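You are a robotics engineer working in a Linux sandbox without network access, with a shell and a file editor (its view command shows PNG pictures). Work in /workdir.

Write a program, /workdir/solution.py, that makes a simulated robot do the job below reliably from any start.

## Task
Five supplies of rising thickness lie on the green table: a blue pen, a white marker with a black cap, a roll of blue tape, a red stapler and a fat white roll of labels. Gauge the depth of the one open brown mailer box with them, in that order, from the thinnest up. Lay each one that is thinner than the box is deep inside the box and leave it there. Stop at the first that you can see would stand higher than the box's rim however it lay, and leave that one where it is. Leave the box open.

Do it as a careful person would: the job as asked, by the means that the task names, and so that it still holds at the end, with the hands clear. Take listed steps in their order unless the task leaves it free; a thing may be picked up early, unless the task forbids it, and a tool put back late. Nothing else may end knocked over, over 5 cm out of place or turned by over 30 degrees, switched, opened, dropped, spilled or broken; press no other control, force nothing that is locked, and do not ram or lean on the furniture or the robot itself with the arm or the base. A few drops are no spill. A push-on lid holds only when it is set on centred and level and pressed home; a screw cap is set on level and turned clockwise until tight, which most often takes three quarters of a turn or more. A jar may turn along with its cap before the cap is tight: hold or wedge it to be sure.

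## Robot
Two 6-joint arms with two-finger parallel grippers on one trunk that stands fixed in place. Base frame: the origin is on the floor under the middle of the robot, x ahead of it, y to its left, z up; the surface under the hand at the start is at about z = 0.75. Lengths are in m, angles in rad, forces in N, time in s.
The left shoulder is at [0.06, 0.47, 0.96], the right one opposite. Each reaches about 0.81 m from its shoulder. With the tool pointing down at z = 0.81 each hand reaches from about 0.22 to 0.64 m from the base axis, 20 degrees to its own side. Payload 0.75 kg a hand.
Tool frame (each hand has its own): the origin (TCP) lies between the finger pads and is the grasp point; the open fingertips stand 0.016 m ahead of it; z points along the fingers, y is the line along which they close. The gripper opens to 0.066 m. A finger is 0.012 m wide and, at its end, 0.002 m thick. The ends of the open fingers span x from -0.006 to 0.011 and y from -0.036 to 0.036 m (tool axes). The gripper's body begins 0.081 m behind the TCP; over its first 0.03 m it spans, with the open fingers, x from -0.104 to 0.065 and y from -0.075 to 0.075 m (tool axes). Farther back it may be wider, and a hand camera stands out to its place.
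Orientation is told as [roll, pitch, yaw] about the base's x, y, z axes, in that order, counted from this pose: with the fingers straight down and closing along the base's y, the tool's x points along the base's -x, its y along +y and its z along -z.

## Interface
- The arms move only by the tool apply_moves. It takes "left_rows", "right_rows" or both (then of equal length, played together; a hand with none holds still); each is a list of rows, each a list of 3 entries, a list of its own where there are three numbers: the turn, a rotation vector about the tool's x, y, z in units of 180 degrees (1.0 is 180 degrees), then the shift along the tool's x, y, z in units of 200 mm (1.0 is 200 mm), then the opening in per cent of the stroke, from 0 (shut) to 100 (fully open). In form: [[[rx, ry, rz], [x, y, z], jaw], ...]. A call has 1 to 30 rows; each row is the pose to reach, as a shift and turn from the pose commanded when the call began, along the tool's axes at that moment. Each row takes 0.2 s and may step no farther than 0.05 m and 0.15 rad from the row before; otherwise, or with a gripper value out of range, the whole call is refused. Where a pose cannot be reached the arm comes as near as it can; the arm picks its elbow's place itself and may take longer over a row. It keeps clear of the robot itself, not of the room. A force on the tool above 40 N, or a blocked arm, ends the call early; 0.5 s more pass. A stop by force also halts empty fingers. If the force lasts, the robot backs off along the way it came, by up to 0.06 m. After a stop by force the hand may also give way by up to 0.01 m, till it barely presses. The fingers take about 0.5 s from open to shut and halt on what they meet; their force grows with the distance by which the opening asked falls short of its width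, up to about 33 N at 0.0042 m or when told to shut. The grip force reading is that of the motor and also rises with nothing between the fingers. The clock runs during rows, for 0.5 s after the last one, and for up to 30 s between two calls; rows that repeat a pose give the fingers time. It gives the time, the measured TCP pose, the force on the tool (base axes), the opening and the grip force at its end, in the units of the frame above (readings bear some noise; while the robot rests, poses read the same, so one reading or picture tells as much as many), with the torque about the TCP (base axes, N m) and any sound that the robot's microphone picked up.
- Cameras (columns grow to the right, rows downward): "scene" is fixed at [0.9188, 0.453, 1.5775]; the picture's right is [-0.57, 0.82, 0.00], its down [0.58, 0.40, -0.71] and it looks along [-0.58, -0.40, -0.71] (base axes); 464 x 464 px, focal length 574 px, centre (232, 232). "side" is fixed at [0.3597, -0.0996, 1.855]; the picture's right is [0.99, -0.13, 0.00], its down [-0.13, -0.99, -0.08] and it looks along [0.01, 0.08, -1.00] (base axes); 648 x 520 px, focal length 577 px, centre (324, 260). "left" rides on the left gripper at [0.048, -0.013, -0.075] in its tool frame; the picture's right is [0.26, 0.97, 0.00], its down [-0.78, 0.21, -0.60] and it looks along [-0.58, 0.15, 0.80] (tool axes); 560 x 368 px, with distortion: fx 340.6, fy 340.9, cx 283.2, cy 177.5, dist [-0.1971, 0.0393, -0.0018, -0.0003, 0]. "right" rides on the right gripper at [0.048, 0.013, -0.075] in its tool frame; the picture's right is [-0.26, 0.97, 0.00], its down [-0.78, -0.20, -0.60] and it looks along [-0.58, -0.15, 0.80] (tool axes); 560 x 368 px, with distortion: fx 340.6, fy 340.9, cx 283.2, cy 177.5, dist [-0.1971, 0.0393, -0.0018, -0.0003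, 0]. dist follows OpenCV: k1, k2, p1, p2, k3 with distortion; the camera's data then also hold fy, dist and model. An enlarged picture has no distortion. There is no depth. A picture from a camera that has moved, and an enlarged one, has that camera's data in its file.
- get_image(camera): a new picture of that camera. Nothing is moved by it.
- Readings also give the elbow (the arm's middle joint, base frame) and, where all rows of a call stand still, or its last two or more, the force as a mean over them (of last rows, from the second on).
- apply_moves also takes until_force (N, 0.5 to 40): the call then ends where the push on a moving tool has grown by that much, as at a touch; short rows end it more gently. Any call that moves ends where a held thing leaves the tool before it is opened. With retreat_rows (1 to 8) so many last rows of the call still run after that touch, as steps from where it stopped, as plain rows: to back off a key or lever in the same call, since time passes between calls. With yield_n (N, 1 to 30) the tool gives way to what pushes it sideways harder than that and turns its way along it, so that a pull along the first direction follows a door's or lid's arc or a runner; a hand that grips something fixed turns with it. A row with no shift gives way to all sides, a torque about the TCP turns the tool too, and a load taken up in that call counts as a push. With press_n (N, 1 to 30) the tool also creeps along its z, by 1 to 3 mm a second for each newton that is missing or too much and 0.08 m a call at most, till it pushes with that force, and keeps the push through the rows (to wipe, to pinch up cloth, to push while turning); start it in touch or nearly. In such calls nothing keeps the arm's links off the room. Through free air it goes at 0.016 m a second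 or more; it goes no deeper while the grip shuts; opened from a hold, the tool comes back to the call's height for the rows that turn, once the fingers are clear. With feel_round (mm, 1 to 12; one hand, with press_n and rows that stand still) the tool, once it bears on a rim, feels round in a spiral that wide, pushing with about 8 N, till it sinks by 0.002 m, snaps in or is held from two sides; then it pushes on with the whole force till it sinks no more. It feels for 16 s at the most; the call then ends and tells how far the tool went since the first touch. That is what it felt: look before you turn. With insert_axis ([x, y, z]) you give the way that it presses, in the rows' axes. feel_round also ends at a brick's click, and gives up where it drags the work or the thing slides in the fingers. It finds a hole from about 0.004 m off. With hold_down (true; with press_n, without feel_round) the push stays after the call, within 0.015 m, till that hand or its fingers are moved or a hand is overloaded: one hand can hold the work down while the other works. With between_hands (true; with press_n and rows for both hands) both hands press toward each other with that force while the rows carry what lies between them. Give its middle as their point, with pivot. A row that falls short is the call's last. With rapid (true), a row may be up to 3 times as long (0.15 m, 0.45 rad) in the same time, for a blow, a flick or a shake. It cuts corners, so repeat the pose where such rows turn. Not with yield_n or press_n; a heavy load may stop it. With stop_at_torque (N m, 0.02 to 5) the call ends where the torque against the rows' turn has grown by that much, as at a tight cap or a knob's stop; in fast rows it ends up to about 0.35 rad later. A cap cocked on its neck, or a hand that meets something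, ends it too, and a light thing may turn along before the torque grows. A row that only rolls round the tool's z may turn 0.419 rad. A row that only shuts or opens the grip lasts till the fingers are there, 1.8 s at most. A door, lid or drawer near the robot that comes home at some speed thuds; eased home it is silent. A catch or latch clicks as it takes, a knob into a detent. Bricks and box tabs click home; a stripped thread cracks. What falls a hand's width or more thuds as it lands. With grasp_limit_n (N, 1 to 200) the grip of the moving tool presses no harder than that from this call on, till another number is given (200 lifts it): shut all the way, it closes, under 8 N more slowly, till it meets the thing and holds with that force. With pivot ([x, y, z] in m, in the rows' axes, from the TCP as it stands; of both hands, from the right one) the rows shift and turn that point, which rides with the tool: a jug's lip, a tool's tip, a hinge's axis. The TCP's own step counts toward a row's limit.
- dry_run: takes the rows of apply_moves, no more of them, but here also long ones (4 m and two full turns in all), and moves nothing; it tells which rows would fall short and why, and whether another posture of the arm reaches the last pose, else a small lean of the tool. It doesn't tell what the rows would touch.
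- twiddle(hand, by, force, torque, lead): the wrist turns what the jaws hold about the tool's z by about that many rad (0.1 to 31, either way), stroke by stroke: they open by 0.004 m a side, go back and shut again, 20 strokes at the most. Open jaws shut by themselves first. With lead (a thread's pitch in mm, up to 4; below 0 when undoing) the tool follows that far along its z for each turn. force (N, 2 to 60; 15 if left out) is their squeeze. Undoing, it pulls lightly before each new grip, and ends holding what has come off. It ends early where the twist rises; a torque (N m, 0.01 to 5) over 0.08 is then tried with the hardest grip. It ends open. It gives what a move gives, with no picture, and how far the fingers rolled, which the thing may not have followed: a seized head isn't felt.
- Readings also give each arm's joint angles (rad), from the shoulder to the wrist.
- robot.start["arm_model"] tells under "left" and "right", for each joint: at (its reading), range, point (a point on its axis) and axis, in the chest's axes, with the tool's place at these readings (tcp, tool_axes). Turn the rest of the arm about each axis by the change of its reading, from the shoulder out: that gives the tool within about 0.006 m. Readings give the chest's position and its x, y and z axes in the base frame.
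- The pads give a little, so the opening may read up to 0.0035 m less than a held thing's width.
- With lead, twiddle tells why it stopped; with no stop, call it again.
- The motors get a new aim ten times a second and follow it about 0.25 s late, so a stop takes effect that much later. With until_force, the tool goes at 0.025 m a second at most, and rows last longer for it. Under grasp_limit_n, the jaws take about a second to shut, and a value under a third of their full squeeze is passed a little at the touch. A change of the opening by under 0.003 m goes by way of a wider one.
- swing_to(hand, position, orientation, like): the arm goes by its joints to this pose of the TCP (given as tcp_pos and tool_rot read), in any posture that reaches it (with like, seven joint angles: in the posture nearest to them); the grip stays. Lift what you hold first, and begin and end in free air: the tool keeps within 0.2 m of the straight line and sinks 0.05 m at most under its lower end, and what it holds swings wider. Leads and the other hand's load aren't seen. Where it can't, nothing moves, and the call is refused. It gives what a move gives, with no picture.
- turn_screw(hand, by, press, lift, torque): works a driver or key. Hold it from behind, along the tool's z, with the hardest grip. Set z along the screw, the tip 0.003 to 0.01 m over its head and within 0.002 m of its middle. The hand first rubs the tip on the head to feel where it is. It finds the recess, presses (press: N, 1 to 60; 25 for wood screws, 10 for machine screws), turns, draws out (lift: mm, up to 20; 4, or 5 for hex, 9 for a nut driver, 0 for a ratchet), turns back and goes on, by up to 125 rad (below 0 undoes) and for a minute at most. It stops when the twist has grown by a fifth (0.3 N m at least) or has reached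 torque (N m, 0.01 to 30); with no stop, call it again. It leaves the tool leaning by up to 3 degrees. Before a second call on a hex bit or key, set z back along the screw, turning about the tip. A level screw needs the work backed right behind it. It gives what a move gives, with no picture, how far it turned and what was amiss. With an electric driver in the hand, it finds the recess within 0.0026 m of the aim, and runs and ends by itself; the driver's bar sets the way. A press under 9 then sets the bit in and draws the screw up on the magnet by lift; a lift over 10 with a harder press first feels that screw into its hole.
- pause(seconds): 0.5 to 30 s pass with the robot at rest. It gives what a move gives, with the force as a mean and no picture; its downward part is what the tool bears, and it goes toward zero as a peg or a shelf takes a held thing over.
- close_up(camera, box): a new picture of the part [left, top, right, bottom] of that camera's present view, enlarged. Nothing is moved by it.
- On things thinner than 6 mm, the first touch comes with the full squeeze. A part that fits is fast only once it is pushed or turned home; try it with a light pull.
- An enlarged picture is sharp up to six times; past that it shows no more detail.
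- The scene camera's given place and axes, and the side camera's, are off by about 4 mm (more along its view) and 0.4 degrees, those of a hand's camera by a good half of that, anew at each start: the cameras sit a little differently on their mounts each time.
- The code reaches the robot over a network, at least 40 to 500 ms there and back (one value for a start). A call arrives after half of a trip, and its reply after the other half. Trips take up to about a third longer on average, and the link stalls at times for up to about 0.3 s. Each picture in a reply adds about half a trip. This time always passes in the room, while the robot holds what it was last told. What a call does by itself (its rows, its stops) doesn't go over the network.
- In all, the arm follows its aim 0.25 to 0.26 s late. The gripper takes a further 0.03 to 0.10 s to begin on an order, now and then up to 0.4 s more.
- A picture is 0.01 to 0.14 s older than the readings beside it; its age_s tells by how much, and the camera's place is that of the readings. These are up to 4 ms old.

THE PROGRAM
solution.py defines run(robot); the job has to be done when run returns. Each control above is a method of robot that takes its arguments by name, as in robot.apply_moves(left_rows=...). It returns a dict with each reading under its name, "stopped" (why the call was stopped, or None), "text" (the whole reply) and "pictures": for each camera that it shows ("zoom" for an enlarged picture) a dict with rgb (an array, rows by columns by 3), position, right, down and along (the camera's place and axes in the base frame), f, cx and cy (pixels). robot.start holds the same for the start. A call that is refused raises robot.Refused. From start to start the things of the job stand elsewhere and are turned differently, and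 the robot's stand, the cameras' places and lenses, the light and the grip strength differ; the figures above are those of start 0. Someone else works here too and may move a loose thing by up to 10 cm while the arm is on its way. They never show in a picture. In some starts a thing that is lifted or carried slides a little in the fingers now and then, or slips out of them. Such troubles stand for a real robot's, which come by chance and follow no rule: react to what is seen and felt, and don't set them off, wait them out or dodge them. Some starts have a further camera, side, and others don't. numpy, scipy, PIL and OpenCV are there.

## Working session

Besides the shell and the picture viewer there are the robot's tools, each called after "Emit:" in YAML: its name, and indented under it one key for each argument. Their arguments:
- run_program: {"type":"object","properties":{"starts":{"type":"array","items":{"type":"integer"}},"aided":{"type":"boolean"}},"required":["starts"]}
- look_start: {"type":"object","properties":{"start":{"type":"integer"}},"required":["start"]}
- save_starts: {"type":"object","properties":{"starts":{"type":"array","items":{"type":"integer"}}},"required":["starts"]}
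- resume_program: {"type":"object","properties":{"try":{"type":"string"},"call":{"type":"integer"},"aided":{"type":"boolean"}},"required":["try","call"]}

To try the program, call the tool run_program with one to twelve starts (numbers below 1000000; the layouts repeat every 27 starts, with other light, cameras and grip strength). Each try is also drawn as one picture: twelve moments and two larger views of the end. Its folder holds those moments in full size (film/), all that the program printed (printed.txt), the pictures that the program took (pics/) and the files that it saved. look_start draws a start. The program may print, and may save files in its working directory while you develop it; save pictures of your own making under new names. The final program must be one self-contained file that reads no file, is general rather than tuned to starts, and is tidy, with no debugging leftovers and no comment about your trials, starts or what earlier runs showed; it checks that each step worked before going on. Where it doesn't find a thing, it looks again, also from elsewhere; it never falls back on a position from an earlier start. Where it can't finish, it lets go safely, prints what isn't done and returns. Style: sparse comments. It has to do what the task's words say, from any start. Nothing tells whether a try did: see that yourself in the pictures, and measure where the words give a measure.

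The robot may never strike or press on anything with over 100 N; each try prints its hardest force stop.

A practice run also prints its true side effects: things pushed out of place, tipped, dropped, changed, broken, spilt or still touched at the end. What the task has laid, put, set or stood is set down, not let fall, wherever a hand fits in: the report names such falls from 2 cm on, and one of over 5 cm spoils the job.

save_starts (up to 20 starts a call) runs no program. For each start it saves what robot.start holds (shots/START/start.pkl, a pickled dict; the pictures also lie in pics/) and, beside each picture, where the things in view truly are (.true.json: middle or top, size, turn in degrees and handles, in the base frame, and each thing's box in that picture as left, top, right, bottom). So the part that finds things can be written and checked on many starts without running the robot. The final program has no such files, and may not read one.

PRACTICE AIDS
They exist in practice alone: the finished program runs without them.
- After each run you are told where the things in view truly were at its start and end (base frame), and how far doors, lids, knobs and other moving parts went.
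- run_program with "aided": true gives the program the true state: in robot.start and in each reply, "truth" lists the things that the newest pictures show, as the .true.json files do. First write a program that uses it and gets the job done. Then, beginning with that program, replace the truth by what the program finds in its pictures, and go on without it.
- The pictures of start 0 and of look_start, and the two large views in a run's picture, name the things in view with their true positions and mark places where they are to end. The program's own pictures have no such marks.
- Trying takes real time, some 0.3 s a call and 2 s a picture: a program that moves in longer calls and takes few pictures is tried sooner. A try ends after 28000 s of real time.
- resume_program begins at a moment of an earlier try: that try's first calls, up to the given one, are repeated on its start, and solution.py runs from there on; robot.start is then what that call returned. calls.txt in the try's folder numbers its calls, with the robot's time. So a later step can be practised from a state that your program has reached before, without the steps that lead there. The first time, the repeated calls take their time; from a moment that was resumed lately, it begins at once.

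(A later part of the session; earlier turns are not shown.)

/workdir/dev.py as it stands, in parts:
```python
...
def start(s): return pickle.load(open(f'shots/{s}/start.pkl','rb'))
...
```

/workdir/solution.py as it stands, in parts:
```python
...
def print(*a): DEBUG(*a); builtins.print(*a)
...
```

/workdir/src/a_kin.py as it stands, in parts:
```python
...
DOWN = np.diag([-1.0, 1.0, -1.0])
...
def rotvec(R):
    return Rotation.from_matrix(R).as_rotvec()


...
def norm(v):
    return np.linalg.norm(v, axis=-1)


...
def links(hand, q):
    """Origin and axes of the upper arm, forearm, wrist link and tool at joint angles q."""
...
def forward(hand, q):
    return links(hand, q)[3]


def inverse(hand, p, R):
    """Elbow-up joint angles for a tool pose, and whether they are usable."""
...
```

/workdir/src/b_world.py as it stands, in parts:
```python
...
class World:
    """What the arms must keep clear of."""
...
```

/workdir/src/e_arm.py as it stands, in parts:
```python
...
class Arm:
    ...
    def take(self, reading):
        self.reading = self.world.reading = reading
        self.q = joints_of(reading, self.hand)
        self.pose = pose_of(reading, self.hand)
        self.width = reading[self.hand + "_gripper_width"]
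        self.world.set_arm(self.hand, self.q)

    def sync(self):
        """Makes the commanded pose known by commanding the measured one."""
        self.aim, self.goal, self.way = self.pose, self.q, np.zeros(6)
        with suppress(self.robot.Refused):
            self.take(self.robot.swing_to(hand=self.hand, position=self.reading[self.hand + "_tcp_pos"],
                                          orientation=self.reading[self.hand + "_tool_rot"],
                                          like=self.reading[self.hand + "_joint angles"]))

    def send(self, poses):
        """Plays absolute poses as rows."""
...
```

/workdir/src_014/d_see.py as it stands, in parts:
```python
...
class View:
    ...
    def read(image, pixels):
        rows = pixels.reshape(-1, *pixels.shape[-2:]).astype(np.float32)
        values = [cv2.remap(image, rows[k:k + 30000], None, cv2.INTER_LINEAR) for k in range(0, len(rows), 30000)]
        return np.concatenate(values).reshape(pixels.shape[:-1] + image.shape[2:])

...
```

```bash
cd /workdir && cp solution.py solution_017.py && rm -rf src_017 && cp -r src src_017 && cat > src/x_fric.py <<'EOF'

import pickle, builtins
def DEBUG(*a):
    with open('log.txt', 'a') as f: builtins.print(*a, file=f)
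def jac(hand, q):
    p0, R0 = forward(hand, q); J = []
    for j in range(6):
        p, R = forward(hand, q + 1e-5 * np.eye(6)[j]); J.append(np.r_[p - p0, rotvec(R @ R0.T)] / 1e-5)
    return np.array(J).T
def run(robot):
    np.set_printoptions(suppress=True, linewidth=200, precision=3)
    hand = 'right'
    r = robot.pause(seconds=0.5)
    robot.start.update({k: v for k, v in r.items() if k != 'pictures'})
    arm = Arm(robot, World(), hand, None); arm.jaw = 0
    log = []
    def note(tag, cmd):
        F, T = np.array(arm.reading[hand + '_contact_force']), np.array(arm.reading[hand + '_torque'])
        tau = jac(hand, arm.q).T @ np.r_[F, T]
        DEBUG(tag, 'q', arm.q, 'err', ((cmd - arm.q) * 1000).round(1), 'tau', tau.round(2), 'F', round(float(norm(F)), 1))
        log.append((tag, arm.q, cmd, F, T, tau))
    arm.sync(); q0 = arm.q.copy(); cmd = inverse(hand, *arm.aim)[0]; q0 = cmd.copy(); note('sync', cmd)
    def to(tag, q, rows=1):
        nonlocal cmd
        try:
            arm.send([forward(hand, x) for x in np.linspace(cmd, q, rows + 1)[1:]]); cmd = q
        except Trouble:
            DEBUG('STOPPED'); cmd = inverse(hand, *arm.aim)[0]
        note(tag, cmd)
    E = np.eye(6)
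    for d in list(np.arange(1, 9) * -0.01) + list(np.arange(7, -3, -1) * -0.01): to('shoulder', q0 + d * E[1])
    to('mid', q0)
    for d in list(np.arange(1, 9) * -0.006) + list(np.arange(7, -3, -1) * -0.006): to('elbow', q0 + d * E[2])
    to('mid', q0)
    for d in list(np.arange(1, 5) * -0.006) + list(np.arange(3, -3, -1) * -0.006): to('wrist', q0 + d * E[4])
    to('mid', q0)
    up = q0 - 0.13 * E[1] + 0.1 * E[2]
    for rows in (30, 15, 8, 4, 2):
        to('up%d' % rows, up, rows)
        to('rest', up, 1)
        to('down%d' % rows, q0 + 0.02 * E[1] - 0.03 * E[2], rows)
    pickle.dump(log, open('fric.pkl', 'wb'))
EOF
cat src/a_kin.py src/b_world.py src/e_arm.py src/x_fric.py > solution.py; python -c "import solution"
```

```text
(no output)
```

Emit:
resume_program:
  try: "017_start3"
  call: 311

```text
start 3: the program ran to its end; ended at 721 s after 122 calls; force stops 14, the hardest at 40 N; side effects: stapler arm is still touched; mailer is still touched; picture: runs/018_start3/film.png
truly, at the start (base frame, m): pen middle [0.329, 0.115, 0.755], turned -45.0 degrees; mailer box top [0.67, -0.006, 0.753], turned 89.0 degrees; marker pen middle [0.408, -0.096, 0.759], turned 179.0 degrees; masking tape middle [0.37, 0.3, 0.762], turned 114.0 degrees; stapler middle [0.304, -0.224, 0.766], turned -15.0 degrees; mailer box lid middle [0.463, -0.001, 0.97], turned to 112.2 degrees (shut 0.0, open 112.0); front flap middle [0.395, 0.0, 1.148], turned to 90.0 degrees (shut 0.0, open 90.0); dust flap middle [0.491, -0.169, 0.981], turned to 0.0 degrees (shut 0.0, open 60.0); stapler arm middle [0.305, -0.224, 0.791], turned to -0.0 degrees (shut 0.0, open 9.0); dust flap middle [0.498, 0.165, 0.981], turned to 0.0 degrees (shut 0.0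, open 60.0); label roll middle [0.37, -0.369, 0.803], turned -90.0 degrees; mailer box middle [0.669, -0.006, 0.792], turned 89.0 degrees
truly, at the end (base frame, m): pen middle [0.642, 0.106, 0.758], turned 7.0 degrees; mailer box top [0.67, -0.006, 0.753], turned 89.0 degrees; marker pen middle [0.635, 0.07, 0.761], turned -165.0 degrees; masking tape middle [0.681, 0.079, 0.776], turned -176.0 degrees; stapler middle [0.707, -0.055, 0.77], turned 46.0 degrees; stapler arm middle [0.708, -0.053, 0.795], turned to -0.0 degrees (shut 0.0, open 9.0); mailer box middle [0.669, -0.006, 0.792], turned 89.0 degrees; front flap middle [0.18, 0.005, 0.858], turned to 101.2 degrees (shut 0.0, open 90.0); bagged black top middle [0.657, -0.384, 0.764], turned -92.0 degrees; bagged grey top middle [0.629, -0.391, 0.783], turned -91.0 degrees; front flap middle [0.923, 0.116, 0.793], turned to 0.0 degrees (shut 0.0, open 90.0); mailer box lid middle [0.37, 0.001, 0.845], turned to 175.0 degrees (shut 0.0, open 112.0); dust flap middle [0.372, -0.167, 0.878], turned to 2.0 degrees (shut 0.0, open 60.0); ribbon middle [1.011, -0.125, 0.751]; dust flap middle [0.379, 0.169, 0.878], turned to 2.4 degrees (shut 0.0, open 60.0); bagged light blue top middle [0.639, -0.42, 0.798], turned -96.0 degrees
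truly, parts that move: mailer box lid turns from 0 (shut) to 112 (open) degrees: 112.2 at the start, 112.2 to 175 on the way, 175 at the end; front flap turns from 0 (shut) to 90 (open) degrees: 90 at the start, 0 to 90.1 on the way, 0 at the end; dust flap turns from 0 (shut) to 60 (open) degrees: 0 at the start, -0.5 to 0 on the way, -0.5 at the end; stapler arm turns from 0 (shut) to 9 (open) degrees: -0 at the start, -0 to 1.8 on the way, -0 at the end; dust flap turns from 0 (shut) to 60 (open) degrees: 0 at the start, 0 to 0.3 on the way, 0.3 at the end; dust flap turns from 0 (shut) to 60 (open) degrees: 0 at the start, 0 to 0 on the way, -0 at the end; front flap turns from 0 (shut) to 90 (open) degrees: 90 at the start, 90 to 90 on the way, 90 at the end; front flap turns from 0 (shut) to 90 (open) degrees: 0 at the start, 0 to 0 on the way, 0 at the end
```

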